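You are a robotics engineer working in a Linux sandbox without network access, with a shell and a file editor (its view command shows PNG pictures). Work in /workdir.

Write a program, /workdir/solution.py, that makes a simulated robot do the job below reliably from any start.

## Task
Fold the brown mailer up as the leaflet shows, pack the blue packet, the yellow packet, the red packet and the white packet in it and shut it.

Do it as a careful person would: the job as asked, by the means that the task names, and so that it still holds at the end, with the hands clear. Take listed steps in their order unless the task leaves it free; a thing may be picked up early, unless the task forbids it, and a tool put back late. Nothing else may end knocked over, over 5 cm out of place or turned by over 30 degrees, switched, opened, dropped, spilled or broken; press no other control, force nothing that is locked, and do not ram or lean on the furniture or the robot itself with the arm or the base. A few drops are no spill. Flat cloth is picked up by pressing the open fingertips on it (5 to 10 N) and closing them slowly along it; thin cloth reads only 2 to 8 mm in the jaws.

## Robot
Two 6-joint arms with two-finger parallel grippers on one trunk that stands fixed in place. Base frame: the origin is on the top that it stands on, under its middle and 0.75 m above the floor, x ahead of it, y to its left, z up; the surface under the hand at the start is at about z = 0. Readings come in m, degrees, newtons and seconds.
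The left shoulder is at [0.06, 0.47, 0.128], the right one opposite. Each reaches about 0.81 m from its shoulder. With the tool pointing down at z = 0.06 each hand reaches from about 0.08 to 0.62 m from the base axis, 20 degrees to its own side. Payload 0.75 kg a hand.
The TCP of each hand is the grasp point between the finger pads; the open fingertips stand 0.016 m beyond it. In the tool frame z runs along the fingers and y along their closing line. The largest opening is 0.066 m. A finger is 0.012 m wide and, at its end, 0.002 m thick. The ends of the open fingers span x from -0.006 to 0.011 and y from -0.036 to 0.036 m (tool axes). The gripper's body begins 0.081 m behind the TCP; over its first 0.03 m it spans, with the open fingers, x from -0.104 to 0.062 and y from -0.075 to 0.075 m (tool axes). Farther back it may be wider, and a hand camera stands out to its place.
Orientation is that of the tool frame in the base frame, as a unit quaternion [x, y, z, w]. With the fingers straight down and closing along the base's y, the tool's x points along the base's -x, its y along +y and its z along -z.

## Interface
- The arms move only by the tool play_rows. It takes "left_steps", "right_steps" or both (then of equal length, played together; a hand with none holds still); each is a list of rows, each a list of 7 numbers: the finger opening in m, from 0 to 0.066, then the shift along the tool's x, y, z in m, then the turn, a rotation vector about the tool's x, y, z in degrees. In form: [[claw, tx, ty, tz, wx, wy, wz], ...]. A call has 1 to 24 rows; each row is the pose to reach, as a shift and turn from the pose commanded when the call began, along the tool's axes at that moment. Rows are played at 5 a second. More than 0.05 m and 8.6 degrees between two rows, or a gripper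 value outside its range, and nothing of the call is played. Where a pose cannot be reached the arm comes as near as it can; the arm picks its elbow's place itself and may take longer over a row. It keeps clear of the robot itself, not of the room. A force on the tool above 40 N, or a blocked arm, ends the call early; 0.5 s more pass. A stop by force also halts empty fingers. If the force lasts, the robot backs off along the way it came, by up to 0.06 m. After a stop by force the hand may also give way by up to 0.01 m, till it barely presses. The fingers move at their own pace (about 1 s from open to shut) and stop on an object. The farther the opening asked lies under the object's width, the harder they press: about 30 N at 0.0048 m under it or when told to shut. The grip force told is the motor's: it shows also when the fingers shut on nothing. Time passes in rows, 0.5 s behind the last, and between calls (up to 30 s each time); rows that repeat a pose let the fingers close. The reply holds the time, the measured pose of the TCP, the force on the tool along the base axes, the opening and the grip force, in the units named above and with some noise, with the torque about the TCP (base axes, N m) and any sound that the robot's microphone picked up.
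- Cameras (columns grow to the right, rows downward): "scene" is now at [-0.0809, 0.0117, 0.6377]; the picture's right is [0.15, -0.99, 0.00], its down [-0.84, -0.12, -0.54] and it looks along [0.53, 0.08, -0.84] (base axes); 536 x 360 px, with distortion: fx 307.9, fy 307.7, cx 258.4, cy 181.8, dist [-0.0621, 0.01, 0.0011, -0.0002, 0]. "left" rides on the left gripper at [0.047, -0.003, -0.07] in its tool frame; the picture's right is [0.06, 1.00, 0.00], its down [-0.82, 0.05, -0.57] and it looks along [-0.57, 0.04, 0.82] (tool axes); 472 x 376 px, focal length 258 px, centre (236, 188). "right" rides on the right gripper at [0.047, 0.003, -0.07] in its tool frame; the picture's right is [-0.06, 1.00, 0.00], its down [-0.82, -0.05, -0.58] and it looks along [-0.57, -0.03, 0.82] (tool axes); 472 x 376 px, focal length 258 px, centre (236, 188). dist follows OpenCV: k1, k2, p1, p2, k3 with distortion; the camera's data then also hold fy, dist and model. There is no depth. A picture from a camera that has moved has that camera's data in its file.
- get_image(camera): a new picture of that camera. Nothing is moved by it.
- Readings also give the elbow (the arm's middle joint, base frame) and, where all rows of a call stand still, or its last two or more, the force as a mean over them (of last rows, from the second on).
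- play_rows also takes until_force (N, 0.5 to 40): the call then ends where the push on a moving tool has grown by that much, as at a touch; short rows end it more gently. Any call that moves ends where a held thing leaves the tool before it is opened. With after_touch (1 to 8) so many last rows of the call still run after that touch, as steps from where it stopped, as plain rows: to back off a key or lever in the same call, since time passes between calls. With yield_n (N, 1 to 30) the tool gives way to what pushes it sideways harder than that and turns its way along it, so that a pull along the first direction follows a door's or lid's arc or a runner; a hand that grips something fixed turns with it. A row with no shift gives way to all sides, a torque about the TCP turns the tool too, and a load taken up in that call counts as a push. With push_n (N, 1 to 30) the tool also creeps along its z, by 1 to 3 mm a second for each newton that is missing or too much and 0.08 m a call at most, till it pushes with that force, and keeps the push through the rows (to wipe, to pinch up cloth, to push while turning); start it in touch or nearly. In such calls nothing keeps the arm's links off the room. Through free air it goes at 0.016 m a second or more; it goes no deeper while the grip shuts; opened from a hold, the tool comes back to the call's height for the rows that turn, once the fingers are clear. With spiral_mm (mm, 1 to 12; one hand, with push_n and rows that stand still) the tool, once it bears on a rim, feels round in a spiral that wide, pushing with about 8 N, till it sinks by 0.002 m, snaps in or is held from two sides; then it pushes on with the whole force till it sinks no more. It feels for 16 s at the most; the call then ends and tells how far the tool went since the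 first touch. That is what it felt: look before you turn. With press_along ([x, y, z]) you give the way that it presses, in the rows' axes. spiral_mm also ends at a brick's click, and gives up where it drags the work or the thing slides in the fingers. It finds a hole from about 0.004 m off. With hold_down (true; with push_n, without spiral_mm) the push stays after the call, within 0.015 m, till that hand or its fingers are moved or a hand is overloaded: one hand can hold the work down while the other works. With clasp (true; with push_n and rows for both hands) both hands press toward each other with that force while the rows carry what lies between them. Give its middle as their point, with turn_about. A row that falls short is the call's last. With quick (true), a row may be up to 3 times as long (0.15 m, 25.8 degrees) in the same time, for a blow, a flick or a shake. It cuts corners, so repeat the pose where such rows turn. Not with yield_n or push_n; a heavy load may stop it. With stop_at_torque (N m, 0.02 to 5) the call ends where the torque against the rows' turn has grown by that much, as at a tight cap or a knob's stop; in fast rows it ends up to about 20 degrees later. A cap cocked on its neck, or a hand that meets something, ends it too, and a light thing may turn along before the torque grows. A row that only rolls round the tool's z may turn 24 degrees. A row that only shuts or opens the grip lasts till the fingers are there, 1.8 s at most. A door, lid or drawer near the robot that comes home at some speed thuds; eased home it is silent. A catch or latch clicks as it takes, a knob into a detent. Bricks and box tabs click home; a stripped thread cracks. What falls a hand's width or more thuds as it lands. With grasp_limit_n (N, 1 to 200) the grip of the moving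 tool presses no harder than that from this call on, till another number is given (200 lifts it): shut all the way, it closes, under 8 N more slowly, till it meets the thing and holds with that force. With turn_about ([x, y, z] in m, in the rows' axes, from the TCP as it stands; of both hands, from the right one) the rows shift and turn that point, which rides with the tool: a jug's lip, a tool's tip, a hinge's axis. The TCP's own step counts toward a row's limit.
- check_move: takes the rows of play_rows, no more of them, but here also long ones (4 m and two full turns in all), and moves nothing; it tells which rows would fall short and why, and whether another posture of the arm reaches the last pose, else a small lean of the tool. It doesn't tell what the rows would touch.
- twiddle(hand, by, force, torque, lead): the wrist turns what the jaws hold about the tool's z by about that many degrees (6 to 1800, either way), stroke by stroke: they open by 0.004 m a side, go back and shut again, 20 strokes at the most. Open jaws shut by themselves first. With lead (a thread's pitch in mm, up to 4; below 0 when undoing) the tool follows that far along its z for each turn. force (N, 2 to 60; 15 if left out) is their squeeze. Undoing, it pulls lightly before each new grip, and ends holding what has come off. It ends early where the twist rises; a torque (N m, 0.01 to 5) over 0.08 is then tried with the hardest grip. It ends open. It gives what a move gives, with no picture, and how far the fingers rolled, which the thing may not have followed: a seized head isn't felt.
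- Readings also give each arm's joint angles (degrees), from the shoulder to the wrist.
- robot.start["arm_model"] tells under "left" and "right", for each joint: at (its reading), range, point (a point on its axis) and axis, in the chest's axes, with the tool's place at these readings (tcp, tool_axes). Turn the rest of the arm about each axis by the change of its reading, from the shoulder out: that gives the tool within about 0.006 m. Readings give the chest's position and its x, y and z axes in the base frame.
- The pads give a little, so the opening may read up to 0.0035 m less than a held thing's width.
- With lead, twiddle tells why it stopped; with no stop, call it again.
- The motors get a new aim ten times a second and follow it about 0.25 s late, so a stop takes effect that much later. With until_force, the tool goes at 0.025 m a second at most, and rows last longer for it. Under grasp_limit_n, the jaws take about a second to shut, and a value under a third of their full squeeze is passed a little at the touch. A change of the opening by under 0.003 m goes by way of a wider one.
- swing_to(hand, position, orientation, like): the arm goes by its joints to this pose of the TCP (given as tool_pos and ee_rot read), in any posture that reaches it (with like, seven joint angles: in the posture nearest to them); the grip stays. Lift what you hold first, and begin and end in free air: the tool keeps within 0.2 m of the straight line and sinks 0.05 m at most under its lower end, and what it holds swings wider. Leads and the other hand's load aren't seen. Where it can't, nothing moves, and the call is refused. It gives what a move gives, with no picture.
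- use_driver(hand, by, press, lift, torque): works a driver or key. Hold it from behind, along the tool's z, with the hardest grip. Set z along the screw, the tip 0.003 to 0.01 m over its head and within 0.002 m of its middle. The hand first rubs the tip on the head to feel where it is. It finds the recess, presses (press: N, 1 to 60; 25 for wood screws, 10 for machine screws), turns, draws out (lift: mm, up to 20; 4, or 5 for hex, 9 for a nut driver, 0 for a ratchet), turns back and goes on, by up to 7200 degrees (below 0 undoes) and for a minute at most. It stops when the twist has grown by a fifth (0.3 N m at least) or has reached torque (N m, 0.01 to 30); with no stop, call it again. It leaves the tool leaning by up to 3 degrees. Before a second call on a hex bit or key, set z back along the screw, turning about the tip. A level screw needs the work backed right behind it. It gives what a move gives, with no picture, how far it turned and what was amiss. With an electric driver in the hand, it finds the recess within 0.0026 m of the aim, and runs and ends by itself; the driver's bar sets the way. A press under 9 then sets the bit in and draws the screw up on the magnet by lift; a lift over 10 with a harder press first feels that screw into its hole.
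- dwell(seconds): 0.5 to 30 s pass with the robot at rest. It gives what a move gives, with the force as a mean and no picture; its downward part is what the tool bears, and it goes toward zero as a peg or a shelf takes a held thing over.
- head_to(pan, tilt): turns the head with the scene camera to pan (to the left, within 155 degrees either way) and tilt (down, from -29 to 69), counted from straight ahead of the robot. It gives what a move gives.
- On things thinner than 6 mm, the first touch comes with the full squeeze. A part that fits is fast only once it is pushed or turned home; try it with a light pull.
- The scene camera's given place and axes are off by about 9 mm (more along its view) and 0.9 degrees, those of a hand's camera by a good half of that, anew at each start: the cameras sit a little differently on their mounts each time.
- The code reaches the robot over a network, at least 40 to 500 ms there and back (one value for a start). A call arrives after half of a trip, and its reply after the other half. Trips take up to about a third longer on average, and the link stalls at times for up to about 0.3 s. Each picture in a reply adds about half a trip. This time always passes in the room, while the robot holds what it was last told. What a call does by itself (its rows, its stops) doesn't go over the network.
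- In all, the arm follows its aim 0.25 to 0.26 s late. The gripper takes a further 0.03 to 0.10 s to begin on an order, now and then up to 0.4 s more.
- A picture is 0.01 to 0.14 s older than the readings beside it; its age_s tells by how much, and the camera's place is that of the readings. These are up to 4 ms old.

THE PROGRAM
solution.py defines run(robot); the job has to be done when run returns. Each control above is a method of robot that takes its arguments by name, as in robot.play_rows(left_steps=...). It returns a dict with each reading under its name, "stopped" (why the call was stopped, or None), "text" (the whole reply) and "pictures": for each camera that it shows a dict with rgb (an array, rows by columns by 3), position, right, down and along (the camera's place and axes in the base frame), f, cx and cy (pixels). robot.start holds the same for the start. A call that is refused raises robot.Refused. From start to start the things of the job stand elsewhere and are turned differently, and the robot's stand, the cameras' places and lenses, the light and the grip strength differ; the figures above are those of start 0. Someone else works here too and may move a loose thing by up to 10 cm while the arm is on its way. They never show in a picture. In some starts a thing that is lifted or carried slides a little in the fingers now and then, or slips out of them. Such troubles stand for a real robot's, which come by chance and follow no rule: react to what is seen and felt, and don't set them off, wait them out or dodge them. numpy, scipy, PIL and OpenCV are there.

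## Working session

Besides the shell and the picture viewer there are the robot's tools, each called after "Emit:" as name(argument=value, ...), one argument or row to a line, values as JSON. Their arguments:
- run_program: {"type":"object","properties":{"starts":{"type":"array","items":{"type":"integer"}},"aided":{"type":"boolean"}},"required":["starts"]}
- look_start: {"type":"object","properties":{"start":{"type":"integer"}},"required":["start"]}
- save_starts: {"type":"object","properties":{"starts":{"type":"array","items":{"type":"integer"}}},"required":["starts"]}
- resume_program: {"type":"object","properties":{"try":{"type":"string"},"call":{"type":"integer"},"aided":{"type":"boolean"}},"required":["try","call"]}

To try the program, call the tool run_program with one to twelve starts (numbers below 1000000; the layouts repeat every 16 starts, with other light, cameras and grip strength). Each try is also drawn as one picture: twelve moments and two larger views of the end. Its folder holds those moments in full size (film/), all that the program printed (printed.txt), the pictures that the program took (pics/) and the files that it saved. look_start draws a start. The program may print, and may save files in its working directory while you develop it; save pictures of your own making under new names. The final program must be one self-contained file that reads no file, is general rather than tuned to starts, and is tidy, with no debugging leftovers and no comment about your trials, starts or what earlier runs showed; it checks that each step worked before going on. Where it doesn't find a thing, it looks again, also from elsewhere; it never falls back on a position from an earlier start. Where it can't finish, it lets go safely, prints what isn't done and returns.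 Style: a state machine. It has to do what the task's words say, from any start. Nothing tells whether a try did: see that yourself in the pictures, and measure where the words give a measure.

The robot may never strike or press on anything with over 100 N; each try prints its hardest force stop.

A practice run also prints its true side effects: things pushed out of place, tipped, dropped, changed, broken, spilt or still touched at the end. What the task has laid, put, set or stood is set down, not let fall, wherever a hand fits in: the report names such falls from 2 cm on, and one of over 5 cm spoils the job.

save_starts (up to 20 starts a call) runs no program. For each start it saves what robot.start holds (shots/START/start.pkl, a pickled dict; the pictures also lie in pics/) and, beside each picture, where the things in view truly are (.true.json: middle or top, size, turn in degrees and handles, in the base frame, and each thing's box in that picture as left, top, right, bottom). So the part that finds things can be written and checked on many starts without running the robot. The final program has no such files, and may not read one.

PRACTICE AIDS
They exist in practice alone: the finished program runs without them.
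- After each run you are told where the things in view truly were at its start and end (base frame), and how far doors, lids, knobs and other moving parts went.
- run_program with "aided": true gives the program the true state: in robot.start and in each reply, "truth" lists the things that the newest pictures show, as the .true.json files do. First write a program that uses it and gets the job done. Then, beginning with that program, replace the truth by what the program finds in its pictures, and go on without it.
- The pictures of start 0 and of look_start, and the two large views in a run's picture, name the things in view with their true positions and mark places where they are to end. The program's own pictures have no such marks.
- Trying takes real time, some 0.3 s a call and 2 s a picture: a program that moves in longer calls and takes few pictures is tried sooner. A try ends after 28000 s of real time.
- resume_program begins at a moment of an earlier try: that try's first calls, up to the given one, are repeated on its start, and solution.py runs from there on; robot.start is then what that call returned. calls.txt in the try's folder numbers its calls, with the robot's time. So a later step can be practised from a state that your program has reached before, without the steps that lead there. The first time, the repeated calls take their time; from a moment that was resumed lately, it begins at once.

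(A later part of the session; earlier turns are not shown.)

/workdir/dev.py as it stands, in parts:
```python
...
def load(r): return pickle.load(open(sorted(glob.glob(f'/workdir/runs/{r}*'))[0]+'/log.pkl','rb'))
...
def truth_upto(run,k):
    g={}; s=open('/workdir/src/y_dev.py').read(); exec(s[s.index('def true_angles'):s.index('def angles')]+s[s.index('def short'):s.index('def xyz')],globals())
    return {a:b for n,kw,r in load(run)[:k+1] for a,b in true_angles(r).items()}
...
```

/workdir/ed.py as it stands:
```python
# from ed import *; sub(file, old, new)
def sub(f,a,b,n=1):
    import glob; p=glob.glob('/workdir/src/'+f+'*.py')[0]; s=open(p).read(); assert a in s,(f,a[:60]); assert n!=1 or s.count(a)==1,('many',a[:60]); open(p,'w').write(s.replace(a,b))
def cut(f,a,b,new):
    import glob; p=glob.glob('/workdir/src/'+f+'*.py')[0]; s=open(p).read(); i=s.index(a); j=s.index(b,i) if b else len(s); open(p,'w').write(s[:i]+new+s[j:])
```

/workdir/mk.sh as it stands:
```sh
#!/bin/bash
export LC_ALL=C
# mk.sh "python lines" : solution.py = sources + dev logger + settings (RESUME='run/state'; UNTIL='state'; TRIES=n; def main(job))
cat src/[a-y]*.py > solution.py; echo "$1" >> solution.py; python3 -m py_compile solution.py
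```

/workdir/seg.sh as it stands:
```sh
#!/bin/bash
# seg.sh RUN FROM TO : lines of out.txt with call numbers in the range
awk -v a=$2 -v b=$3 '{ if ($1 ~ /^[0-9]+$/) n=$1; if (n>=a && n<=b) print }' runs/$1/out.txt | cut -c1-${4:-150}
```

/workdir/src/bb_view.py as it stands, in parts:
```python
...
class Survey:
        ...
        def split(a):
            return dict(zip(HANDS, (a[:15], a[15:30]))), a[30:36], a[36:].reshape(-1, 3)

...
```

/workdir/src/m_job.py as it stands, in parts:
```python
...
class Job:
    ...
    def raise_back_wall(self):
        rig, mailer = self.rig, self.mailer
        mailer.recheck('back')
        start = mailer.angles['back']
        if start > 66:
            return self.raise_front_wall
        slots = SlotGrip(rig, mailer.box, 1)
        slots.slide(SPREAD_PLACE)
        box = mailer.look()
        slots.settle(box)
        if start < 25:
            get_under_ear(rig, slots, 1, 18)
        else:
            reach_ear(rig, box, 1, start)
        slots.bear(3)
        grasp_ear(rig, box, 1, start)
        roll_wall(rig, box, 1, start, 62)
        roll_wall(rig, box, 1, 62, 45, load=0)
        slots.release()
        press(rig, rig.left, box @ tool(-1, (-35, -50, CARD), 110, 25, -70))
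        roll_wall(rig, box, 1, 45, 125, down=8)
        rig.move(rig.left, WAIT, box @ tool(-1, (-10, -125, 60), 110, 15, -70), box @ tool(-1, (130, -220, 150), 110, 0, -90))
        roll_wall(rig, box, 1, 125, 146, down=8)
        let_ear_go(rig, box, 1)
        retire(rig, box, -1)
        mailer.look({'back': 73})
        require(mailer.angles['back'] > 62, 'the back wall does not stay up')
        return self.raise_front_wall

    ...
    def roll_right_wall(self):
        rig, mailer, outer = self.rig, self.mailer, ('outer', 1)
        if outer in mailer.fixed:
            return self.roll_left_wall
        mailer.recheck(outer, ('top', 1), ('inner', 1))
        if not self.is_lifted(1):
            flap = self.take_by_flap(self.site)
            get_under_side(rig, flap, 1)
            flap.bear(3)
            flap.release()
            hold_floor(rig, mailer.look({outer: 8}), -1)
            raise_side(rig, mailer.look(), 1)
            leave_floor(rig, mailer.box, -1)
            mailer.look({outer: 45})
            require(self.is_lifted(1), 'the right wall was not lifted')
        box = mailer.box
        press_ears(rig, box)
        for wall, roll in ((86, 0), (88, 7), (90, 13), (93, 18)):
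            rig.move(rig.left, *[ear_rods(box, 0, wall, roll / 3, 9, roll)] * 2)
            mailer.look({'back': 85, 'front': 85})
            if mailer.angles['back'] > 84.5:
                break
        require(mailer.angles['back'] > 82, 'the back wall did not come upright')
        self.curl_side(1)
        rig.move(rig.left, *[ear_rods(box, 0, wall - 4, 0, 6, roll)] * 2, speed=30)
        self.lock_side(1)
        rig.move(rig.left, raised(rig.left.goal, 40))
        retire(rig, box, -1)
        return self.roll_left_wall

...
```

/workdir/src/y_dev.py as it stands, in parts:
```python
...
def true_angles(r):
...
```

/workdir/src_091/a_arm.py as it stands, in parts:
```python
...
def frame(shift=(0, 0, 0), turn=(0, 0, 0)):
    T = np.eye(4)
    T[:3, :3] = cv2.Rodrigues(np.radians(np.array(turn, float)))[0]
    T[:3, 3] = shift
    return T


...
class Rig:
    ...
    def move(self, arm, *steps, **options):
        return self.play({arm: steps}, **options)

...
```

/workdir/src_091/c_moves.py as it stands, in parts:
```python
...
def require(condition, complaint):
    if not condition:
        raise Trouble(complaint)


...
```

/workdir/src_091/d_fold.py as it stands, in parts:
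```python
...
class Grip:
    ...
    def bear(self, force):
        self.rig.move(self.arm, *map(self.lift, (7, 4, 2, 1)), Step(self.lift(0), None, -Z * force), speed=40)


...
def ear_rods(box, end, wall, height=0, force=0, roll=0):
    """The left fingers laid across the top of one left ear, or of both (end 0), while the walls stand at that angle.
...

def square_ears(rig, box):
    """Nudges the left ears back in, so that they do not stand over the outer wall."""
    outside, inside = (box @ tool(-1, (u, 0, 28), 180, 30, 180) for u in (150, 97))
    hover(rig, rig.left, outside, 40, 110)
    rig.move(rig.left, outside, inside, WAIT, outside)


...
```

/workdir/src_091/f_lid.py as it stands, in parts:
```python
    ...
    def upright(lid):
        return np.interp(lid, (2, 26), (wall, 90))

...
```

```bash
cd /workdir; grep STATE runs/091_start130/out.txt | cut -c1-60 | tr '\n' ';' | sed 's/STATE //g; s/call [0-9]*//g'; echo; n=$(grep 'STATE fold_ears ' runs/091_start130/out.txt | cut -d' ' -f1); m=$(grep 'STATE roll_right_wall3 ' runs/091_start130/out.txt | cut -d' ' -f1); ./seg.sh 091_start130 $((n+8)) $m 150 | grep -vE "retire|feel_down|\.press |hover<|leave_floor"
```

```text
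0 find_things  M96,290,2/-88/0;33 spread_blank  M96,290,2/-88/0;64 spread_blank2  M96,290,2/-88/0;115 clear_work_area  M120,198,2/-70/0;147 raise_back_wall  M120,198,2/-70/0;173 raise_back_wall2  M118,202,2/-70/0 lbe=1;209 raise_front_wall  M109,195,2/-69/0 bw=71 l;247 fold_ears  M247,128,2/-81/0 bw=69 lbe=1;297 roll_right_wall  M237,83,2/-90/0;352 roll_right_wall2  M247,80,2/-90/0 riw=64 r;372 roll_right_wall3  M247,86,2/-90/0 riw=64 r;402 roll_right_wall4  M246,88,2/-91/0 riw=70 r;
255  .withdraw<release l e3,-1,0 F-12,5,-6 w39.8 
258 LOOK fold_ears q0 241,83,-90 err 4.9,-0.5,-0.2
259  .travel<hover l e1,-1,1 F-4,6,0 w0.0 lfe=-7
265 LOOK fold_ears q0 242,83,-90 err 5.0,-0.5,-0.2
266  .travel<fold_ear r e-1,-1,-2 F2,0,4 w0.0 
267  .fold_ear r e1,-0,-1 F-4,-11,1 w0.0 fw=69 rfe=171
268  .fold_ear r e1,-1,-0 F1,1,-8 w0.0 rfe=87
269  .travel<fold_ear r e-0,-1,-1 F-8,-3,2 w0.0 
270  .fold_ear r e-4,1,0 F-5,-14,0 w0.0 bw=60 rbe=162
271  .fold_ear r e-1,-0,0 F0,1,-7 w0.0 rbe=82
272  .travel<view_side r e1,1,0 F-6,-8,-3 w65.6 
273 INSPECT bw=60(59) rfe=87(87) rbe=81(82)
278 LOOK fold_ears q0 241,83,-90 err 5.0,-0.7,-0.2
279  .travel<hover r e-1,1,-2 F-5,-12,-1 w0.0 
285 LOOK fold_ears q0 241,83,-90 err 4.7,-0.8,-0.2
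286  .travel<fold_ear l e1,2,-1 F1,1,4 w0.0 
287  .fold_ear l e2,1,-3 F-2,7,2 w0.0 fw=70 lfe=170
288  .fold_ear l e1,-1,0 F0,-2,-6 w0.0 M237,83,2/-90/0 lfe=86
289  .travel<fold_ear l e-2,1,-1 F-7,0,2 w0.0 
290  .fold_ear l e2,0,-1 F-4,8,1 w0.0 lbe=171
291  .fold_ear l e2,1,0 F0,-2,-6 w0.0 bw=58 lbe=87
292  .travel<view_side l e1,0,-0 F-6,4,-3 w66.0 
293 INSPECT bw=59(58) lfe=87(86) lbe=86(87)
297 STATE roll_right_wall call 297 M237,83,2/-90/0
298 LOOK recheck q0 241,82,-90 err 4.8,-0.4,-0.2 rfe=87(78)
299  .travel<__init__ l e1,2,-1 F-5,0,-6 w66.0 bw=58 rbe=82
300  .travel<__init__ l e2,-1,1 F-19,7,-7 w66.0 tf=-1
301  .__init__<hold_flap l e2,-0,-1 F19,-10,3 w1.8 lbe=87 tf=-0
302 LOOK bring q0 242,82,-90 err 5.1,-0.1,-0.2 rfe=87(78)
303  .travel<hover r e-1,1,0 F1,1,4 w65.6 M240,83,2/-90/0 bw=59 fw=70 rfe=78
305  .get_under_side l e3,1,-2 F19,-10,1 w1.8 r e-2,0,-3 F2,1,5 w65.6 M243,85,15/-90/4 tf=-1
306  .get_under_side r e-1,-1,-4 F-4,-7,2 w65.6 
307  .bear l e5,2,3 F-10,6,2 w1.8 M244,83,6/-90/3 fw=73 riw=2 row=5 rwt=2
308  .withdraw<release l e2,1,-0 F-18,7,-6 w39.8 M245,84,11/-90/8 bw=54 fw=78 row=4
311 LOOK roll_right_wall q0 258,84,-90 err 13.7,0.9,-0.3 bw=65(53) rfe=87(78)
312  .travel<hover l e0,2,0 F-4,6,0 w0.0 M245,85,11/-90/9 fw=70 lfe=86 low=1
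318 LOOK roll_right_wall q0 250,84,-89 err 5.5,0.0,0.3 rfe=86(78)
319  .raise_side r e1,-2,-2 F-6,-10,-3 w65.6 rfe=89 riw=7 row=89 rwt=7
320  .raise_side r e-3,2,-0 F1,0,-7 w65.6 rfe=87 riw=1 row=40 rwt=1
321  .travel<raise_side r e-0,2,-1 F1,1,-5 w65.6 
325 LOOK roll_right_wall q0 250,84,-89 err 5.5,0.1,0.2 lfe=86(77)
326  .travel<hover l e-1,2,-1 F1,-2,4 w0.0 
328  .press_ears l e-2,2,-2 F6,-2,-7 w0.0 fw=76
329  .press_ears l e3,2,-0 F1,-1,-7 w0.0 bw=72 lbe=85
330  .press_ears l e-2,1,-2 F0,2,16 w37.2 bw=84 fw=86 lbe=87 lfe=78
331  .roll_right_wall l e-1,1,-2 F-1,0,17 w33.0 bw=86 fw=88 lfe=79
332 LOOK roll_right_wall q0 250,83,-89 err 5.5,-0.2,0.1
333  .travel<curl_side r e-1,0,-0 F1,1,6 w0.0 
334  .curl_side r e2,1,4 F-4,-8,5 w35.2 rbe=90 rfe=90 riw=12 row=90 rwt=60
335  .roll_right_wall l e-2,0,-2 F-0,1,-2 w42.6 bw=83 fw=83 lbe=88
336  .pinch_side r e-1,1,0 F1,4,5 w31.0 bw=84 fw=84 riw=84 row=89 rwt=77
337  .pinch_side r e1,1,-1 F3,6,-8 w8.8 M247,86,5/-89/2 lbe=90 low=2 riw=111 row=90 rwt=69
338  .pinch_side r e1,-0,-8 F2,7,13 w9.0 M247,85,2/-89/0 lbe=87 lfe=77 low=1
339  .pinch_side r e1,-0,-7 F-0,-0,16 w8.4 riw=110 rwt=70
340  .pinch_side r e1,-0,4 F-1,-3,-6 w35.8 M249,69,21/-89/10 bw=82 fw=80 lbe=79 lfe=73 low=8 lwt=1 rbe=88 rfe=88 riw=73 row=82 rwt=42
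341  .travel<hover r e1,-0,-1 F2,4,4 w24.0 M247,80,2/-90/0 bw=79 fw=77 lfe=69 low=0 rbe=83 rfe=86 riw=68 row=49
343  .seat_side r e-0,0,1 F1,1,-6 w24.0 riw=65 row=51 rwt=37
344  .travel<hover r e1,1,1 F-4,-10,1 w24.0 riw=67 rwt=41
346  .seat_side r e1,1,3 F1,2,-6 w24.0 rbe=79 riw=64 rwt=38
roll right wall: the tabs did not click into the floor
347  .withdraw<let_go r e0,0,0 F-0,-2,-6 w44.0 
350  .withdraw<let_go l e0,-0,-2 F7,-3,-4 w63.0 bw=70 fw=70
352 STATE roll_right_wall2 call 352 M247,80,2/-90/0 riw=64 rwt=38
353 LOOK recheck q0 252,80,-90 err 5.1,0.3,-0.1 fw=90(70) rwt=52(38) riw=51(64) lfe=86(70)
354  .travel<hover l e-2,1,-5 F1,-0,4 w0.0 bw=70 fw=70 lbe=78 lfe=70 lwt=1
356  .press_ears l e-1,-0,-2 F6,-4,-6 w0.0 fw=74
357  .press_ears l e-0,1,1 F-0,-0,-6 w0.0 bw=72
358  .press_ears l e-1,1,-2 F0,1,16 w37.6 bw=84 fw=79 lbe=82 lfe=71
359  .roll_right_wall l e-1,1,-2 F3,-0,14 w33.6 bw=86 fw=81
360 LOOK roll_right_wall q0 252,79,-89 err 5.1,-0.4,0.0 fw=70(81) rwt=53(38) riw=50(64) lfe=86(71)
361  .travel<curl_side r e-1,-0,-1 F1,1,5 w65.6 
362  .curl_side r e2,2,8 F-4,-9,9 w34.0 rbe=89 rfe=89 row=86 rwt=40
363  .roll_right_wall l e-4,3,-3 F0,-1,-8 w42.4 bw=82 fw=76 lbe=80 lfe=68
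STOP 364 stopped in row 12 (right hand): the force on the tool passed its limit at 40 N (the readings are from after the stop); the commanded pose is 
366  .pinch_side r e0,-0,0 F2,3,-1 w31.8 M247,83,2/-90/0 bw=78 fw=78 lbe=81 riw=100 row=89 rwt=32
roll right wall: stopped in row 12 (right hand): the force on the tool passed its limit at 40 N (the readings are from after the stop); the commanded 
367  .withdraw<let_go r e1,1,0 F1,2,-6 w51.8 M247,86,2/-90/0 bw=76 fw=76 rbe=83 rfe=87 riw=64 rwt=40
370  .withdraw<let_go l e0,-1,-2 F7,-4,-5 w62.4 bw=66 lbe=82
372 STATE roll_right_wall3 call 372 M247,86,2/-90/0 riw=64 rwt=40
```

```bash
cd /workdir; cat > ps.py <<'E'
from dev import *
import re,sys
truth_upto('091_start130',0)
for d in sorted(sum((glob.glob('runs/'+a+'*') for a in sys.argv[2:]),[])):
    run=d[5:]; log=load(run); h=sys.argv[1]; H={'r':'right','l':'left'}[h]
    c=[int(l.split()[0]) for l in open(d+'/out.txt') if re.match(r'\d+ +\.pinch_side '+h,l)][:5]
    o=[]; A={}
    for k,(n,kw,r) in enumerate(log[:c[-1]+1]):
        A.update(true_angles(r))
        M=[t for t in r.get('truth',[]) if t['name']=='brown mailer']
        if M: m=M[0]
        if k in c: o.append('%.0f/%.0f z%.0f F%.0f g%.0f%s'%(A[h+'wt'],A[h+'iw'],m['centre'][2]*1000,r[H+'_force'][2],r[H+'_grip_force'],'*' if 'click' in r['text'] else ''))
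        if k==c[0]: w='%d,%d'%(A['bw'],A['fw'])
    print(run[:3]+run[9:],w,' | '.join(o))
E
python3 ps.py r 089 091; python3 ps.py l 091
```

```text
Traceback (most recent call last):
  File "/workdir/ps.py", line 9, in <module>
    A.update(true_angles(r))
             ^^^^^^^^^^^
NameError: name 'true_angles' is not defined
Traceback (most recent call last):
  File "/workdir/ps.py", line 9, in <module>
    A.update(true_angles(r))
             ^^^^^^^^^^^
NameError: name 'true_angles' is not defined
```

```bash
cd /workdir; cat tab.py; python3 - <<'E'
import pickle
log=pickle.load(open('/workdir/runs/091_start130/log.pkl','rb'))
for k in (337,338,339): print(log[k][2]['text'][:700].replace('\n',' | ')); print()
E
```

```text
import sys,re,glob
for d in sorted(sum([glob.glob(f'runs/{p}_*') for p in sys.argv[1:]],[])):
    A={}; out=[]
    for l in open(d+'/out.txt'):
        if 'LOOK' in l or 'INSPECT' in l:
            if 'LOOK roll_right' in l and out and out[-1][0]=='R': out.append('e'+re.search(r'err (\S+)',l)[1].split(',')[0])
            continue
        for k,v in re.findall(r'(\w+)=(-?\d+)',l): A[k]=int(v)
        m=re.match(r'(\d+)\s+\.(\S+) (\w)',l)
        if not m: continue
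        f=m[2]; s=m[3]
        if f=='hover<press_ears': out.append('\n   %s:%d/%d'%(m[1],A['bw'],A['fw']))
        if f=='press_ears': out.append('%d/%d'%(A['bw'],A['fw']))
        if f=='roll_right_wall': out.append('R%d/%d'%(A['bw'],A['fw']))
        if f in('curl_side','pinch_side','roll_side','seat_side'): 
            t='%s%s%d,%d'%(s,f[0],A[s+'wt'],A[s+'iw'])
            if s=='l' and not any('\n   L' in o for o in out): out.append('\n   L%d/%d'%(A['bw'],A['fw']))
            if t!=out[-1]: out.append(t)
    print(d[5:],*out)
time_s: 788.8 | left_tool_pos: [0.2386, 0.182, 0.0706] | left_ee_rot: [0.613, 0.602, -0.38, 0.342] | left_force: [0.0, -1.0, -2.6] | left_wrist_torque: [-0.33, 0.07, -0.07] | left_grip_width: 0.043 | left_grip_force: 0.0 | left_joint angles: [30.8, 2.1, 0.0, 147.9, 97.9, 52.1, -143.2] | left_elbow: [0.1211, 0.4339, 0.426] | right_tool_pos: [0.2444, -0.0263, 0.0329] | right_ee_rot: [1.0, 0.014, -0.008, 0.018] | right_force: [2.8, 5.9, -7.6] | right_wrist_torque: [0.13, -0.11, -0.02] | right_grip_width: 0.0088 | right_grip_force: 9.4 | right_joint angles: [67.5, 32.5, 0.0, 80.3, -0.1, 69.4, -114.2] | right_elbow: [0.141, -0.275, 0.3491] | right joints allow a turn about the tool's z of: [290.0, -60.0] | chest position: [0.0001, 

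time_s: 790.3 | left_tool_pos: [0.2388, 0.1821, 0.0705] | left_ee_rot: [0.613, 0.603, -0.38, 0.342] | left_force: [0.3, 0.2, -2.2] | left_wrist_torque: [-0.28, 0.12, -0.11] | left_grip_width: 0.043 | left_grip_force: 0.0 | left_joint angles: [30.7, 2.1, 0.0, 147.9, 97.9, 52.0, -143.2] | left_elbow: [0.1211, 0.4339, 0.426] | right_tool_pos: [0.244, -0.0274, 0.022] | right_ee_rot: [1.0, 0.015, -0.009, 0.019] | right_force: [2.5, 7.0, 12.6] | right_wrist_torque: [-0.1, 0.05, -0.08] | right_grip_width: 0.009 | right_grip_force: 10.8 | right_joint angles: [67.4, 33.4, 0.0, 81.0, 0.0, 68.0, -114.4] | right_elbow: [0.143, -0.2722, 0.346] | right joints allow a turn about the tool's z of: [290.0, -60.0] | chest position: [0.0001, -0.0

time_s: 792.9 | left_tool_pos: [0.2389, 0.1821, 0.0705] | left_ee_rot: [0.614, 0.602, -0.379, 0.342] | left_force: [-0.7, 0.1, -1.9] | left_mean force: [0.63, -0.06, -2.26] | left_wrist_torque: [-0.31, 0.08, -0.07] | left_grip_width: 0.043 | left_grip_force: 0.1 | left_joint angles: [30.7, 2.1, 0.0, 147.9, 97.9, 52.0, -143.2] | left_elbow: [0.1199, 0.4339, 0.426] | right_tool_pos: [0.2439, -0.0273, 0.0209] | right_ee_rot: [1.0, 0.015, -0.009, 0.02] | right_force: [0.4, -1.4, 15.2] | right_mean force: [-0.5, -0.05, 15.61] | right_wrist_torque: [0.45, -0.15, -0.02] | right_grip_width: 0.0084 | right_grip_force: 22.1 | right_joint angles: [67.4, 33.5, 0.0, 81.0, 0.0, 68.0, -114.4] | right_elbow: [0.1431, -0.271, 0.3451] | right joi
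```

```bash
cd /workdir; sed -i "s/^truth_upto('091_start130',0)/truth_upto('091_start130',0); from dev import true_angles/" ps.py; python3 ps.py r 089 091; python3 ps.py l 091
```

```text
08914 85,85 92/68 z2 F5 g1 | 70/110 z6 F-8 g9 | 72/108 z2 F12 g10 | 74/106 z2 F15 g21 | 74/105 z2 F-6 g0
08915 85,87 92/67 z2 F6 g0 | 69/111 z4 F-8 g25 | 71/109 z2 F27 g26 | 73/107 z2 F27 g25 | 74/105 z2 F-7 g0
08917 85,87 93/67 z2 F6 g0 | 70/110 z3 F-7 g22 | 76/104 z2 F22 g22 | 80/100 z2 F15 g11* | 80/99 z2 F-6 g0
08919 85,87 90/70 z2 F6 g1 | 70/110 z4 F-8 g26 | 72/108 z2 F22 g25 | 77/103 z2 F18 g13 | 78/101 z2 F-7 g0
08920 85,87 89/71 z2 F6 g1 | 70/110 z5 F-6 g15 | 73/108 z2 F19 g15 | 76/104 z2 F22 g14 | 76/103 z2 F-6 g0
08922 85,86 91/70 z2 F5 g0 | 70/110 z4 F-8 g15 | 74/106 z2 F24 g15 | 80/100 z2 F26 g15* | 79/100 z2 F-7 g0
08923 85,85 91/70 z2 F6 g0 | 70/110 z4 F-8 g28 | 71/109 z2 F23 g28 | 76/104 z2 F19 g13 | 77/102 z2 F-6 g0
08924 84,84 87/72 z2 F6 g0 | 70/111 z4 F-9 g13 | 72/109 z2 F20 g13 | 76/105 z2 F21 g13 | 75/104 z2 F-7 g0
08925 85,85 90/69 z2 F6 g0 | 70/110 z5 F-8 g10 | 72/108 z2 F13 g10 | 74/106 z2 F17 g22 | 74/105 z2 F-7 g0
08926 85,87 90/71 z2 F5 g0 | 70/110 z4 F-9 g17 | 72/108 z2 F21 g18 | 80/100 z2 F20 g13* | 79/100 z2 F-6 g0
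08929 85,87 91/68 z2 F5 g1 | 70/110 z5 F-8 g18 | 73/107 z2 F20 g17 | 78/103 z2 F14 g11 | 78/101 z2 F-5 g0
08943 85,87 91/68 z2 F6 g1 | 70/110 z3 F-7 g20 | 71/109 z2 F21 g20 | 73/107 z2 F24 g20 | 74/105 z2 F-6 g0
091128 85,88 91/68 z2 F5 g1 | 70/110 z4 F-8 g24 | 72/109 z2 F19 g24 | 74/106 z2 F21 g25 | 75/104 z2 F-7 g0
091130 84,84 77/84 z2 F5 g1 | 69/111 z5 F-8 g9 | 70/110 z2 F13 g11 | 70/110 z2 F15 g22 | 42/73 z21 F-6 g1
091131 85,87 91/69 z2 F7 g1 | 70/110 z3 F-8 g11 | 75/106 z2 F18 g12 | 79/101 z2 F16 g12 | 79/100 z2 F-8 g0
091132 85,85 94/66 z2 F6 g0 | 70/110 z4 F-8 g9 | 81/99 z2 F16 g10* | 82/99 z2 F19 g15 | 81/98 z2 F-7 g0
091133 86,87 98/62 z2 F5 g0 | 70/110 z5 F-4 g12 | 81/99 z2 F19 g13* | 81/99 z2 F18 g13 | 81/98 z2 F-5 g0
091134 85,86 89/71 z2 F6 g1 | 70/110 z4 F-8 g8 | 80/100 z2 F13 g9* | 80/100 z2 F16 g14 | 80/99 z2 F-6 g0
091136 85,87 91/69 z2 F5 g1 | 70/110 z4 F-9 g25 | 72/109 z2 F22 g24 | 75/106 z2 F23 g24 | 75/104 z2 F-7 g0
091137 85,87 93/66 z2 F6 g1 | 70/110 z5 F-6 g11 | 73/107 z2 F18 g12 | 77/103 z2 F16 g11 | 78/101 z2 F-7 g0
091139 85,87 92/68 z2 F6 g1 | 69/111 z4 F-8 g14 | 73/107 z2 F21 g15 | 80/101 z2 F24 g15 | 79/100 z2 F-6 g0*
091140 85,85 91/69 z2 F6 g1 | 70/110 z4 F-8 g9 | 73/107 z2 F13 g10 | 76/104 z2 F16 g13 | 76/103 z2 F-6 g0
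091141 86,86 97/62 z2 F6 g1 | 70/110 z3 F-9 g12 | 76/105 z2 F19 g12 | 80/100 z2 F18 g13* | 80/100 z2 F-6 g0
091143 85,85 89/71 z2 F6 g0 | 70/110 z4 F-8 g9 | 73/107 z2 F17 g10 | 75/105 z2 F19 g18 | 75/104 z2 F-7 g0
091128 85,85 91/71 z2 F6 g1 | 70/110 z4 F-10 g25 | 73/107 z2 F25 g25 | 78/102 z2 F26 g25 | 79/100 z2 F-7 g0Traceback (most recent call last):
  File "/workdir/ps.py", line 8, in <module>
    for k,(n,kw,r) in enumerate(log[:c[-1]+1]):
                                     ~^^^^
IndexError: list index out of range
```

```bash
cd /workdir; for d in runs/089_* runs/091_*; do echo -n "${d:14} "; grep -E "\.roll_right_wall l" $d/out.txt | head -2 | tail -1 | awk '{printf "%s %s  ", $4,$5}'; grep -E "\.pinch_side r" $d/out.txt | head -4 | tail -3 | sed -E 's/.* e([-0-9]+),([-0-9]+),([-0-9]+) F[-0-9]+,([-0-9]+),([-0-9]+) w([0-9.]+).*/y\2 z\3 Fy\4 w\6 |/' | tr '\n' ' '; grep -E "\.pinch_side r" $d/out.txt | head -4 | grep -oE "rwt=[0-9]+" | tail -1; done | sort -t= -k2 -n; python3 tab.py 091 | grep ":" | cut -c1-90
```

```text
130 e-2,0,-2 F-0,1,-2  y1 z-1 Fy6 w8.8 | y-0 z-8 Fy7 w9.0 | y-0 z-7 Fy-0 w8.4 | rwt=70
15 e-3,1,-3 F0,-0,-6  y-0 z-0 Fy-1 w8.3 | y-1 z-0 Fy6 w8.3 | y-1 z2 Fy-0 w8.3 | rwt=73
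43 e-4,2,-2 F2,2,-5  y-0 z-2 Fy5 w8.4 | y-0 z-1 Fy-2 w8.4 | y-0 z0 Fy-1 w8.4 | rwt=73
128 e-3,2,-2 F0,0,-4  y-1 z-0 Fy6 w8.4 | y-1 z-2 Fy-6 w8.4 | y-1 z-0 Fy-4 w8.4 | rwt=74
14 e-4,3,-2 F-0,0,-5  y-0 z-1 Fy4 w9.0 | y-2 z-10 Fy3 w9.0 | y-2 z-8 Fy10 w8.3 | rwt=74
25 e-3,2,-2 F-0,1,-5  y-1 z-0 Fy0 w9.0 | y-2 z-10 Fy5 w9.0 | y-2 z-8 Fy8 w8.2 | rwt=74
136 e-3,1,-3 F-1,0,-6  y-1 z-3 Fy3 w8.3 | y-1 z-3 Fy6 w8.3 | y-1 z-1 Fy1 w8.3 | rwt=75
143 e-4,1,-3 F-3,1,-5  y0 z-1 Fy2 w8.8 | y0 z-7 Fy5 w9.0 | y-0 z-5 Fy8 w8.4 | rwt=75
140 e-3,1,-2 F1,0,-5  y0 z-2 Fy3 w8.9 | y-1 z-9 Fy2 w9.4 | y-2 z-8 Fy1 w8.6 | rwt=76
20 e-4,-0,-2 F-1,0,-4  y0 z-0 Fy9 w8.6 | y-1 z-3 Fy2 w8.6 | y-1 z-1 Fy3 w8.6 | rwt=76
23 e-3,2,-2 F-0,0,-5  y-1 z-2 Fy5 w8.2 | y-1 z-3 Fy4 w8.2 | y-1 z-4 Fy5 w8.7 | rwt=76
24 e-4,2,-3 F-2,1,-6  y-0 z-2 Fy2 w8.7 | y-0 z-3 Fy8 w8.7 | y-1 z-2 Fy7 w8.7 | rwt=76
137 e-3,1,-2 F-2,1,-4  y-0 z-0 Fy7 w8.9 | y-0 z-7 Fy8 w9.2 | y-0 z-7 Fy9 w8.9 | rwt=77
19 e-4,1,-2 F-2,0,-4  y-1 z-1 Fy6 w8.3 | y-1 z-2 Fy6 w8.3 | y-1 z-5 Fy9 w8.7 | rwt=77
29 e-3,1,-2 F-1,1,-6  y-1 z-0 Fy1 w8.4 | y-1 z-4 Fy9 w8.4 | y-1 z-8 Fy8 w8.8 | rwt=78
131 e-4,1,-2 F2,1,-5  y-1 z-1 Fy2 w8.7 | y-1 z-5 Fy8 w9.1 | y-1 z-6 Fy9 w8.7 | rwt=79
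134 e-3,1,-2 F-2,1,-3  y-0 z-0 Fy0 w8.8 | y-1 z-7 Fy6 w9.1 | y-1 z-5 Fy1 w8.6 | rwt=80
139 e-6,0,-3 F-2,-1,-7  y-1 z-1 Fy1 w8.6 | y-1 z-2 Fy-1 w8.6 | y-1 z-1 Fy-1 w8.6 | rwt=80
141 e-3,1,-1 F-1,0,-2  y-1 z-1 Fy1 w8.7 | y-0 z-4 Fy6 w9.0 | y-1 z-5 Fy8 w8.7 | rwt=80
17 e-3,1,-3 F-2,2,-4  y-0 z-0 Fy8 w8.5 | y-0 z-1 Fy-8 w8.5 | y-0 z-8 Fy9 w8.6 | rwt=80
22 e-3,1,-3 F-1,-0,-5  y-1 z1 Fy1 w8.5 | y-2 z-0 Fy-3 w8.5 | y-2 z0 Fy-2 w8.5 | rwt=80
26 e-3,1,-2 F-1,2,-4  y-1 z-1 Fy3 w8.6 | y-1 z-2 Fy-2 w8.3 | y-2 z-3 Fy1 w8.6 | rwt=80
132 e-4,1,-2 F-2,2,-4  y0 z1 Fy-0 w8.9 | y-1 z-6 Fy10 w8.9 | y-1 z-5 Fy10 w8.6 | rwt=81
133 e-5,1,-4 F-0,-0,-5  y1 z1 Fy13 w8.7 | y-0 z-4 Fy9 w9.0 | y-0 z-5 Fy9 w8.8 | rwt=81
   330:63/70 63/77 73/77 85/90 R86/92 e-1.4 rc63,12 R83/88 rp91,68 rp70,110 rp72,109 rp74,
   327:61/70 61/76 72/76 84/86 R86/88 e5.5 rc60,12 R83/83 rp77,84 rp69,111 rp70,110 rp42,7
   355:70/70 70/74 72/74 84/79 R86/81 e5.1 rc40,64 R82/76 rp32,100 
   375:66/76 66/76 72/76 85/79 R87/82 e5.3 rc40,64 R84/77 rp31,104 rp34,112 rp43,115 rp57,
   405:66/76 66/76 70/76 82/84 R84/86 e5.5 rc38,70 R80/81 rp31,105 rp34,111 rp42,113 rp52,
   268:64/70 64/78 72/78 85/89 R87/92 e-3.1 rc61,12 R83/87 rp91,69 rp70,110 rp75,106 rp79,
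   316:66/72 66/78 73/78 86/88 R88/90 e-4.1 rc64,12 R84/85 rp94,66 rp70,110 rp81,99 rp81,9
   283:66/72 66/78 72/78 87/90 R89/92 e-4.2 rc59,12 R85/88 rp98,62 rp70,110 rp81,99 rp81,9
   301:66/70 66/76 72/76 85/89 R87/90 e-2.6 rc59,12 R83/86 rp89,71 rp70,110 rp80,100 rs85,
   334:65/68 65/77 73/77 85/89 R86/91 e-2.3 rc61,12 R83/87 rp91,69 rp70,110 rp72,109 rp75,
   324:63/69 63/76 72/76 84/89 R85/90 e-2.3 rc62,12 R83/86 rp93,66 rp70,110 rp73,107 rp77,
   282:64/71 64/78 73/78 85/89 R86/91 e3.4 rc63,12 R84/88 rp92,68 rp69,111 rp73,107 rp80,1
   322:64/70 64/76 72/76 84/87 R85/89 e-6.3 rc59,12 R83/84 rp91,69 rp70,110 rp73,107 rp76,
   302:64/70 64/76 72/76 84/88 R85/91 e-0.4 rc60,12 R83/85 rp97,62 rp70,110 rp76,105 rp80,
   284:63/70 63/75 72/75 84/82 R86/84 e-1.7 rc67,12 R84/84 rp89,71 rp70,110 rp73,107 rp75,
```

```bash
cd /workdir; python3 - <<'E'
from ed import *
sub('d_fold','''def square_ears(''','''def ease_front_ear(rig, box, wall, roll):
    """Lets the front wall sink back a little, out of the inner wall's way, while the back wall stays upright."""
    rig.move(rig.left, *[ear_rods(box @ frame(-2 * Y), 0, wall - 2, roll / 3, 8, roll + 6)] * 2, speed=30)


def square_ears(''')
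sub('m_job',"        rig.move(rig.left, *[ear_rods(box, 0, wall - 4, 0, 6, roll)] * 2, speed=30)\n","        ease_front_ear(rig, box, wall, roll)\n")
E
./mk.sh "TRIES=1; RESUME='091_start130/roll_right_wall'; UPTO=334; UNTIL='roll_left_wall'"
```

```text
(no output)
```

Emit:
resume_program(
  try="091_start130",
  call=334,
  aided=true,
)

```text
start 130: the program ran to its end; ended at 846 s after 19 calls; force stops 1, the hardest at 46 N; side effects: none; picture: runs/092_start130/film.png
truly, at the start (base frame, m): brown mailer middle [0.096, 0.29, 0.002], turned -88.0 degrees; blue packet middle [0.376, 0.109, 0.008], turned 13.0 degrees; brown mailer inside top [0.1, 0.29, 0.003], turned -88.0 degrees; yellow packet middle [0.233, 0.055, 0.008], turned -90.0 degrees; red packet middle [0.502, 0.428, 0.008], turned 22.0 degrees; white packet middle [0.304, -0.028, 0.008], turned -69.0 degrees; leaflet middle [0.494, -0.56, 0.133], turned -90.0 degrees; large grey hook middle [0.301, -0.376, 0.005], turned -10.0 degrees; white neck cover middle [0.275, -0.26, 0.007], turned -78.0 degrees; black grip pad middle [0.195, -0.305, 0.004], turned -105.0 degrees; white hanger frame middle [0.157, -0.56, 0.01], turned -90.0 degrees; brown mailer left lid wing middle [0.288, 0.417, 0.002], turned to 0.0 degrees (shut 90.0, open 0.0); brown mailer tuck flap middle [0.383, 0.299, 0.002], turned to -0.0 degrees (shut 90.0, open 0.0); teal dryer arm middle [0.475, 0.548, 0.008], turned -173.0 degrees; wide steel spring middle [0.2, -0.235, 0.01], turned -70.0 degrees; brown mailer lid middle [0.29, 0.296, 0.002], turned to -0.0 degrees (shut 90.0, open 0.0)
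truly, at the end (base frame, m): brown mailer middle [0.247, 0.087, 0.002], turned -89.0 degrees; blue packet middle [0.43, 0.48, 0.008], turned -179.0 degrees; brown mailer inside top [0.251, 0.087, 0.003], turned -89.0 degrees; yellow packet middle [0.347, 0.516, 0.008], turned 8.0 degrees; red packet middle [0.502, 0.428, 0.008], turned 22.0 degrees; white packet middle [0.489, 0.343, 0.008], turned -17.0 degrees; white neck cover middle [0.275, -0.26, 0.007], turned -78.0 degrees; wide steel spring middle [0.2, -0.235, 0.01], turned -70.0 degrees; black grip pad middle [0.195, -0.305, 0.004], turned -105.0 degrees; brown mailer left lid wing middle [0.314, 0.208, 0.131], turned to 0.7 degrees (shut 90.0, open 0.0); brown mailer right lid wing middle [0.316, -0.033, 0.131], turned to 0.1 degrees (shut 90.0, open 0.0); large grey hook middle [0.301, -0.376, 0.005], turned -10.0 degrees; brown mailer left inner wall middle [0.245, 0.296, 0.003], turned to 0.3 degrees (shut 90.0, open 0.0); white hanger lever middle [0.094, -0.216, 0.004], turned -85.0 degrees; brown mailer left wall top middle [0.246, 0.262, 0.002], turned to 0.4 degrees (shut 90.0, open 0.0); brown mailer right wall top middle [0.248, -0.018, 0.065], turned to 89.1 degrees (shut 90.0, open 0.0)
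truly, parts that move: brown mailer left lid wing turns from 90 (shut) to 0 (open) degrees: 0 at the start, 0 to 0.9 on the way, 0.7 at the end; brown mailer tuck flap turns from 90 (shut) to 0 (open) degrees: -0 at the start, -1.4 to 0.5 on the way, -0.7 at the end; brown mailer lid turns from 90 (shut) to 0 (open) degrees: -0 at the start, -0.5 to 0.5 on the way, -0.4 at the end; brown mailer left back ear turns from 90 (shut) to 0 (open) degrees: 0 at the start, 0 to 171.4 on the way, 86 at the end; brown mailer back wall turns from 90 (shut) to 0 (open) degrees: -0 at the start, -0.5 to 140.4 on the way, 89.5 at the end; brown mailer left outer wall turns from 90 (shut) to 0 (open) degrees: 0 at the start, 0 to 1.4 on the way, 0.8 at the end; brown mailer right lid wing turns from 90 (shut) to 0 (open) degrees: 0 at the start, 0 to 0.1 on the way, 0.1 at the end; brown mailer right back ear turns from 90 (shut) to 0 (open) degrees: 0 at the start, -33.8 to 162.3 on the way, 90 at the end
```

```bash
cd /workdir; ./seg.sh 092_start130 334 360 150 | grep -vE "retire|travel"
```

```text
334  .curl_side r e2,1,4 F-4,-8,5 w35.2 rbe=90 rfe=90 riw=12 row=90 rwt=60
335  .ease_front_ear l e-3,1,-3 F3,-1,-0 w37.6 bw=88 fw=83 lbe=86 riw=9 rwt=66
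336  .pinch_side r e-1,2,1 F1,4,6 w31.6 fw=85 lfe=77 riw=68 rwt=92
337  .pinch_side r e1,2,-0 F3,9,-8 w8.4 M247,87,4/-89/1 bw=89 fw=84 lbe=88 lfe=78 riw=111 rwt=69
338  .pinch_side r e1,2,-2 F3,9,22 w8.4 M247,87,2/-89/0 lbe=87 lfe=76 riw=104 rwt=77
TEXT 339 ['heard: click, click']
339  .pinch_side r e1,1,-2 F1,3,23 w8.4 riw=100 rwt=80
340  .pinch_side r e1,-1,2 F1,0,-6 w35.8 
342  .hover<seat_side r e-0,1,1 F1,3,5 w23.8 
343  .seat_side r e-1,1,0 F0,1,-6 w23.8 riw=93 rwt=86
345  .hover<seat_side r e1,-0,-1 F1,2,5 w23.8 
346  .seat_side r e0,1,0 F0,1,-6 w23.8 riw=90 rwt=89
350  .roll_right_wall l e-1,-1,0 F1,0,-7 w38.2 
352 STATE roll_left_wall call 352 M247,87,2/-89/0 rwt=89
END M247,87,2/-89/0 rwt=89 b -389,189,-90 y -427,107,97 r -336,260,110 w -251,246,72
```

```bash
cd /workdir; python3 - <<'E'
from ed import *
sub('d_fold','0, wall - 2, roll / 3, 8, roll + 6)','0, wall - 2.5, roll / 3, 7, roll + 5)')
import pickle,glob
for d in sorted(glob.glob('runs/091*')+glob.glob('runs/089*')):
    log=pickle.load(open(d+'/log.pkl','rb')); last={}
    for k,(n,kw,r) in enumerate(log):
        for t in r.get('truth',[]):
            if 'mailer' in t['name'] or 'packet' in t['name']: continue
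            key=t['name']+(str(t['centre'][1]>-.3) if t['name']=='leaflet' else ''); v=t['centre']+[t['yaw']]
            if key in last and last[key]!=v and max(abs(a-b) for a,b in zip(v[:2],last[key][:2]))<.1: print(d,k,key,last[key],v)
            last[key]=v
E
grep -B3 -A1 "^STOP" runs/091_start13[02]/out.txt | cut -d/ -f3 | cut -c9-130 | head -11;  grep -B4 -A1 "^STOP" runs/091_start132/out.txt | cut -c1-120; grep -B6 "missed the ear" runs/091_start137/out.txt | cut -c1-130; grep -n "curl_side r" runs/091_start133/out.txt
```

```text
runs/089_start15 179 leafletTrue [0.525, -0.052, 0.133, -92.0] [0.526, -0.052, 0.133, -92.0]
runs/089_start22 85 leafletTrue [0.496, -0.043, 0.133, -87.0] [0.498, -0.044, 0.133, -87.0]
runs/089_start22 173 leafletTrue [0.498, -0.044, 0.133, -87.0] [0.5, -0.043, 0.133, -88.0]
runs/091_start134 88 leafletTrue [0.496, -0.043, 0.133, -87.0] [0.498, -0.043, 0.133, -87.0]
runs/091_start134 175 leafletTrue [0.498, -0.043, 0.133, -87.0] [0.5, -0.043, 0.133, -88.0]
157  .travel<hover r e-1,0,-1 F-6,-12,2 w66.0 M118,197,2
158  .hover<get_under_ear r e-2,0,-2 F2,2,4 w66.0 M118,196,2
159  .get_under_ear l e-1,1,-0 F1,-2,-9 w41.0 r e-2,0,-3 F2,2,5 w66.0 M118,197,13
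STOP 160 stopped in row 1 (left hand): the held thing left the tool; the commanded pose is now the measured one
STOP 161 stopped (left hand): the held thing left the tool; the commanded pose is now the measured one
162  .get_under_ear r e-3,1,-1 F-6,-10,2 w66.0 M118,201,5
STOP 163 stopped in row 6 (left hand): the force on the tool passed its limit at 46 N (the readings are from after the sto
165  .bear l e-0,-0,0 F1,1,1 w37.6 M118,202,2

361  .travel<curl_side r e-1,-0,-1 F1,1,5 w65.6 
362  .curl_side r e2,2,8 F-4,-9,9 w34.0 rbe=89 rfe=89 row=86 rwt=40
101  .travel<hover l e-1,-0,-1 F1,0,5 w63.4 
102  .hover<__init__ l e-1,0,-2 F1,-1,5 w63.4 
103  .feel_down l e-0,1,-1 F0,3,11 w63.0 
104  .feel_down l e-2,0,-1 F-2,5,15 w62.4 M233,372,2/-92/0
STOP 105 stopped in row 9 (left hand): the force on the tool passed its limit at 40 N (the readings are from after the s
107  .__init__<spread_blank l e-0,-0,0 F-0,-1,-0 w56.1 M233,371,2/-91/0
156  .hover<get_under_ear r e-1,-1,0 F1,1,5 w65.9 
157  .get_under_ear l e0,0,-1 F1,-0,-9 w35.2 r e-1,-1,-2 F1,3,5 w65.9 M131,195,2/-70/0
STOP 158 stopped in row 1 (left hand): the held thing left the tool; the commanded pose is now the measured one
160  .get_under_ear r e-2,-0,-1 F-7,-12,1 w65.9 
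161  .bear l e0,-0,1 F-3,3,13 w38.5 
162  .grasp_ear r e0,0,-1 F-6,-11,3 w0.0 M131,194,2/-70/0
raise back wall: the right hand missed the ear
234:289  .travel<curl_side r e0,1,-0 F1,0,5 w0.0 
235:290  .curl_side r e3,2,5 F-3,-6,4 w35.2 rbe=90 rfe=90 riw=12 row=90 rwt=59
```

```bash
cd /workdir; python3 - <<'E'
from ed import *
sub('m_job',"        slots.bear(3)\n","        require(rig.left.width > 39.5, 'the blank slipped out of the fingers')\n        slots.bear(3)\n")
E
grep -h -A1 "\.get_under_ear l" runs/091*/out.txt runs/089*/out.txt | grep -oE "ear l [^r]* w[34][0-9.]+" | grep -oE "w[0-9.]+" | tr '\n' ' '; ./mk.sh "TRIES=1; RESUME='091_start133/roll_right_wall'; UPTO=290; UNTIL='roll_left_wall'"
```

```text
w41.2 w41.0 w41.2 w41.2 w41.3 w41.2 w41.3 w41.3 w35.2 w41.1 w41.3 w41.3 w41.4 w41.3 w41.3 w41.0 w41.2 w41.3 w41.1 w41.0 w41.2 w40.9 w41.0 w41.3 w41.3 w41.2 
```

Emit:
resume_program(
  try="091_start133",
  call=290,
  aided=true,
)

```text
start 133: the program ran to its end; ended at 818 s after 19 calls; force stops 0; side effects: none; picture: runs/093_start133/film.png
truly, at the start (base frame, m): brown mailer middle [0.136, 0.254, 0.002], turned -104.0 degrees; blue packet middle [0.362, 0.079, 0.01], turned 127.0 degrees; brown mailer inside top [0.14, 0.253, 0.003], turned -104.0 degrees; yellow packet middle [0.226, -0.07, 0.008], turned -86.0 degrees; red packet middle [0.554, 0.227, 0.008], turned -3.0 degrees; white packet middle [0.342, -0.06, 0.008], turned 111.0 degrees; leaflet middle [0.494, -0.56, 0.133], turned -90.0 degrees; large grey hook middle [0.301, -0.376, 0.005], turned -10.0 degrees; brown mailer left lid wing middle [0.355, 0.325, 0.002], turned to 0.0 degrees (shut 90.0, open 0.0); brown mailer left back ear middle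 [0.262, 0.362, 0.002], turned to 0.0 degrees (shut 90.0, open 0.0); white neck cover middle [0.275, -0.26, 0.007], turned -78.0 degrees; brown mailer left wall top middle [0.178, 0.424, 0.002], turned to 0.0 degrees (shut 90.0, open 0.0); brown mailer lid middle [0.325, 0.208, 0.002], turned to -0.0 degrees (shut 90.0, open 0.0); teal dryer arm middle [0.475, 0.548, 0.008], turned -173.0 degrees; brown mailer left inner wall middle [0.186, 0.457, 0.002], turned to 0.0 degrees (shut 90.0, open 0.0); brown mailer left outer wall middle [0.169, 0.39, 0.002], turned to -0.0 degrees (shut 90.0, open 0.0)
truly, at the end (base frame, m): brown mailer middle [0.253, 0.081, 0.002], turned -90.0 degrees; blue packet middle [0.439, 0.47, 0.008], turned 180.0 degrees; brown mailer inside top [0.257, 0.081, 0.003], turned -90.0 degrees; yellow packet middle [0.492, 0.404, 0.008], turned -9.0 degrees; red packet middle [0.554, 0.227, 0.008], turned -3.0 degrees; white packet middle [0.54, 0.491, 0.008], turned -106.0 degrees; white neck cover middle [0.275, -0.26, 0.007], turned -78.0 degrees; wide steel spring middle [0.2, -0.235, 0.01], turned -70.0 degrees; black grip pad middle [0.195, -0.305, 0.004], turned -105.0 degrees; brown mailer right lid wing middle [0.321, -0.039, 0.131], turned to 0.1 degrees (shut 90.0, open 0.0); brown mailer left lid wing middle [0.318, 0.202, 0.131], turned to 0.5 degrees (shut 90.0, open 0.0); large grey hook middle [0.301, -0.376, 0.005], turned -10.0 degrees; brown mailer left inner wall middle [0.251, 0.29, 0.003], turned to 0.2 degrees (shut 90.0, open 0.0); brown mailer right wall top middle [0.254, -0.024, 0.064], turned to 92.2 degrees (shut 90.0, open 0.0); white hanger lever middle [0.094, -0.216, 0.004], turned -85.0 degrees; brown mailer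 left wall top middle [0.251, 0.256, 0.002], turned to 0.2 degrees (shut 90.0, open 0.0)
truly, parts that move: brown mailer left lid wing turns from 90 (shut) to 0 (open) degrees: 0 at the start, 0 to 0.6 on the way, 0.5 at the end; brown mailer left back ear turns from 90 (shut) to 0 (open) degrees: 0 at the start, -1.2 to 169.1 on the way, 84.5 at the end; brown mailer left wall top turns from 90 (shut) to 0 (open) degrees: 0 at the start, 0 to 0.5 on the way, 0.2 at the end; brown mailer lid turns from 90 (shut) to 0 (open) degrees: -0 at the start, -0.4 to 0.7 on the way, -0.2 at the end; brown mailer left inner wall turns from 90 (shut) to 0 (open) degrees: 0 at the start, 0 to 0.3 on the way, 0.2 at the end; brown mailer left outer wall turns from 90 (shut) to 0 (open) degrees: -0 at the start, -0 to 1.4 on the way, 0.4 at the end; brown mailer back wall turns from 90 (shut) to 0 (open) degrees: -0 at the start, -0.6 to 140 on the way, 90 at the end; brown mailer tuck flap turns from 90 (shut) to 0 (open) degrees: 0 at the start, -1.6 to 0.2 on the way, -0.8 at the end
```

```bash
cd /workdir; ./seg.sh 093_start133 287 310 150 | grep -vE "retire|travel|hover"
```

```text
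287  .roll_right_wall l e-4,0,-3 F0,1,14 w33.4 bw=89 fw=92 low=0
288 LOOK roll_right_wall q0 246,81,-89 err -4.2,1.0,0.2 lfe=86(75)
LIVE
290  .curl_side r e3,2,5 F-3,-6,4 w35.2 rbe=90 rfe=90 riw=12 row=90 rwt=59
291  .ease_front_ear l e-6,1,-5 F6,-4,-6 w38.9 M252,81,2/-90/0 bw=91 lbe=86 riw=10 rwt=66
292  .pinch_side r e-1,2,1 F2,4,6 w31.1 fw=88 lfe=74 riw=62 row=89 rwt=98
293  .pinch_side r e1,-0,1 F-0,1,-8 w8.8 M253,82,4/-90/1 bw=90 fw=85 lbe=87 lfe=75 low=1 riw=110 row=90 rwt=70
TEXT 294 ['heard: click, click']
294  .pinch_side r e1,-2,-7 F0,-1,15 w8.6 M253,81,2/-90/0 lbe=85 lfe=72 riw=99 rwt=82
295  .pinch_side r e1,-2,-5 F2,5,19 w8.6 
296  .pinch_side r e1,-0,-1 F0,1,-6 w36.0 riw=98
299  .seat_side r e0,1,1 F1,1,-6 w24.4 riw=89 rwt=90
302  .seat_side r e1,1,2 F1,3,-7 w24.4 riw=87 rwt=92
306  .roll_right_wall l e-1,0,-1 F2,-2,-8 w39.3 
308 STATE roll_left_wall call 308 M253,81,2/-90/0 rwt=92
END M253,81,2/-90/0 rwt=92 b -389,186,-90 y -322,239,81 r -146,301,87 w -409,287,-15
```

```bash
cd /workdir; export LC_ALL=C; cat src/[a-x]*.py > solution.py; python3 -m py_compile solution.py; wc solution.py src/*; python3 -m pyflakes solution.py 2>&1 | head -30; cat mk.sh
```

```text
  1910  11289  89486 solution.py
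   321   1677  13397 src/a_arm.py
    42    291   2074 src/b_model.py
   224   1471  11514 src/bb_view.py
   207   1307  10811 src/bc_track.py
   117    855   6522 src/bd_table.py
   113    599   4407 src/c_moves.py
   274   1860  12780 src/d_fold.py
   113    785   5465 src/e_pack.py
    90    636   4328 src/f_lid.py
   409   1808  18188 src/m_job.py
    97    881   6601 src/y_dev.py
  3917  23459 185573 total
python3.13: No module named pyflakes
#!/bin/bash
export LC_ALL=C
# mk.sh "python lines" : solution.py = sources + dev logger + settings (RESUME='run/state'; UNTIL='state'; TRIES=n; def main(job))
cat src/[a-y]*.py > solution.py; echo "$1" >> solution.py; python3 -m py_compile solution.py
```

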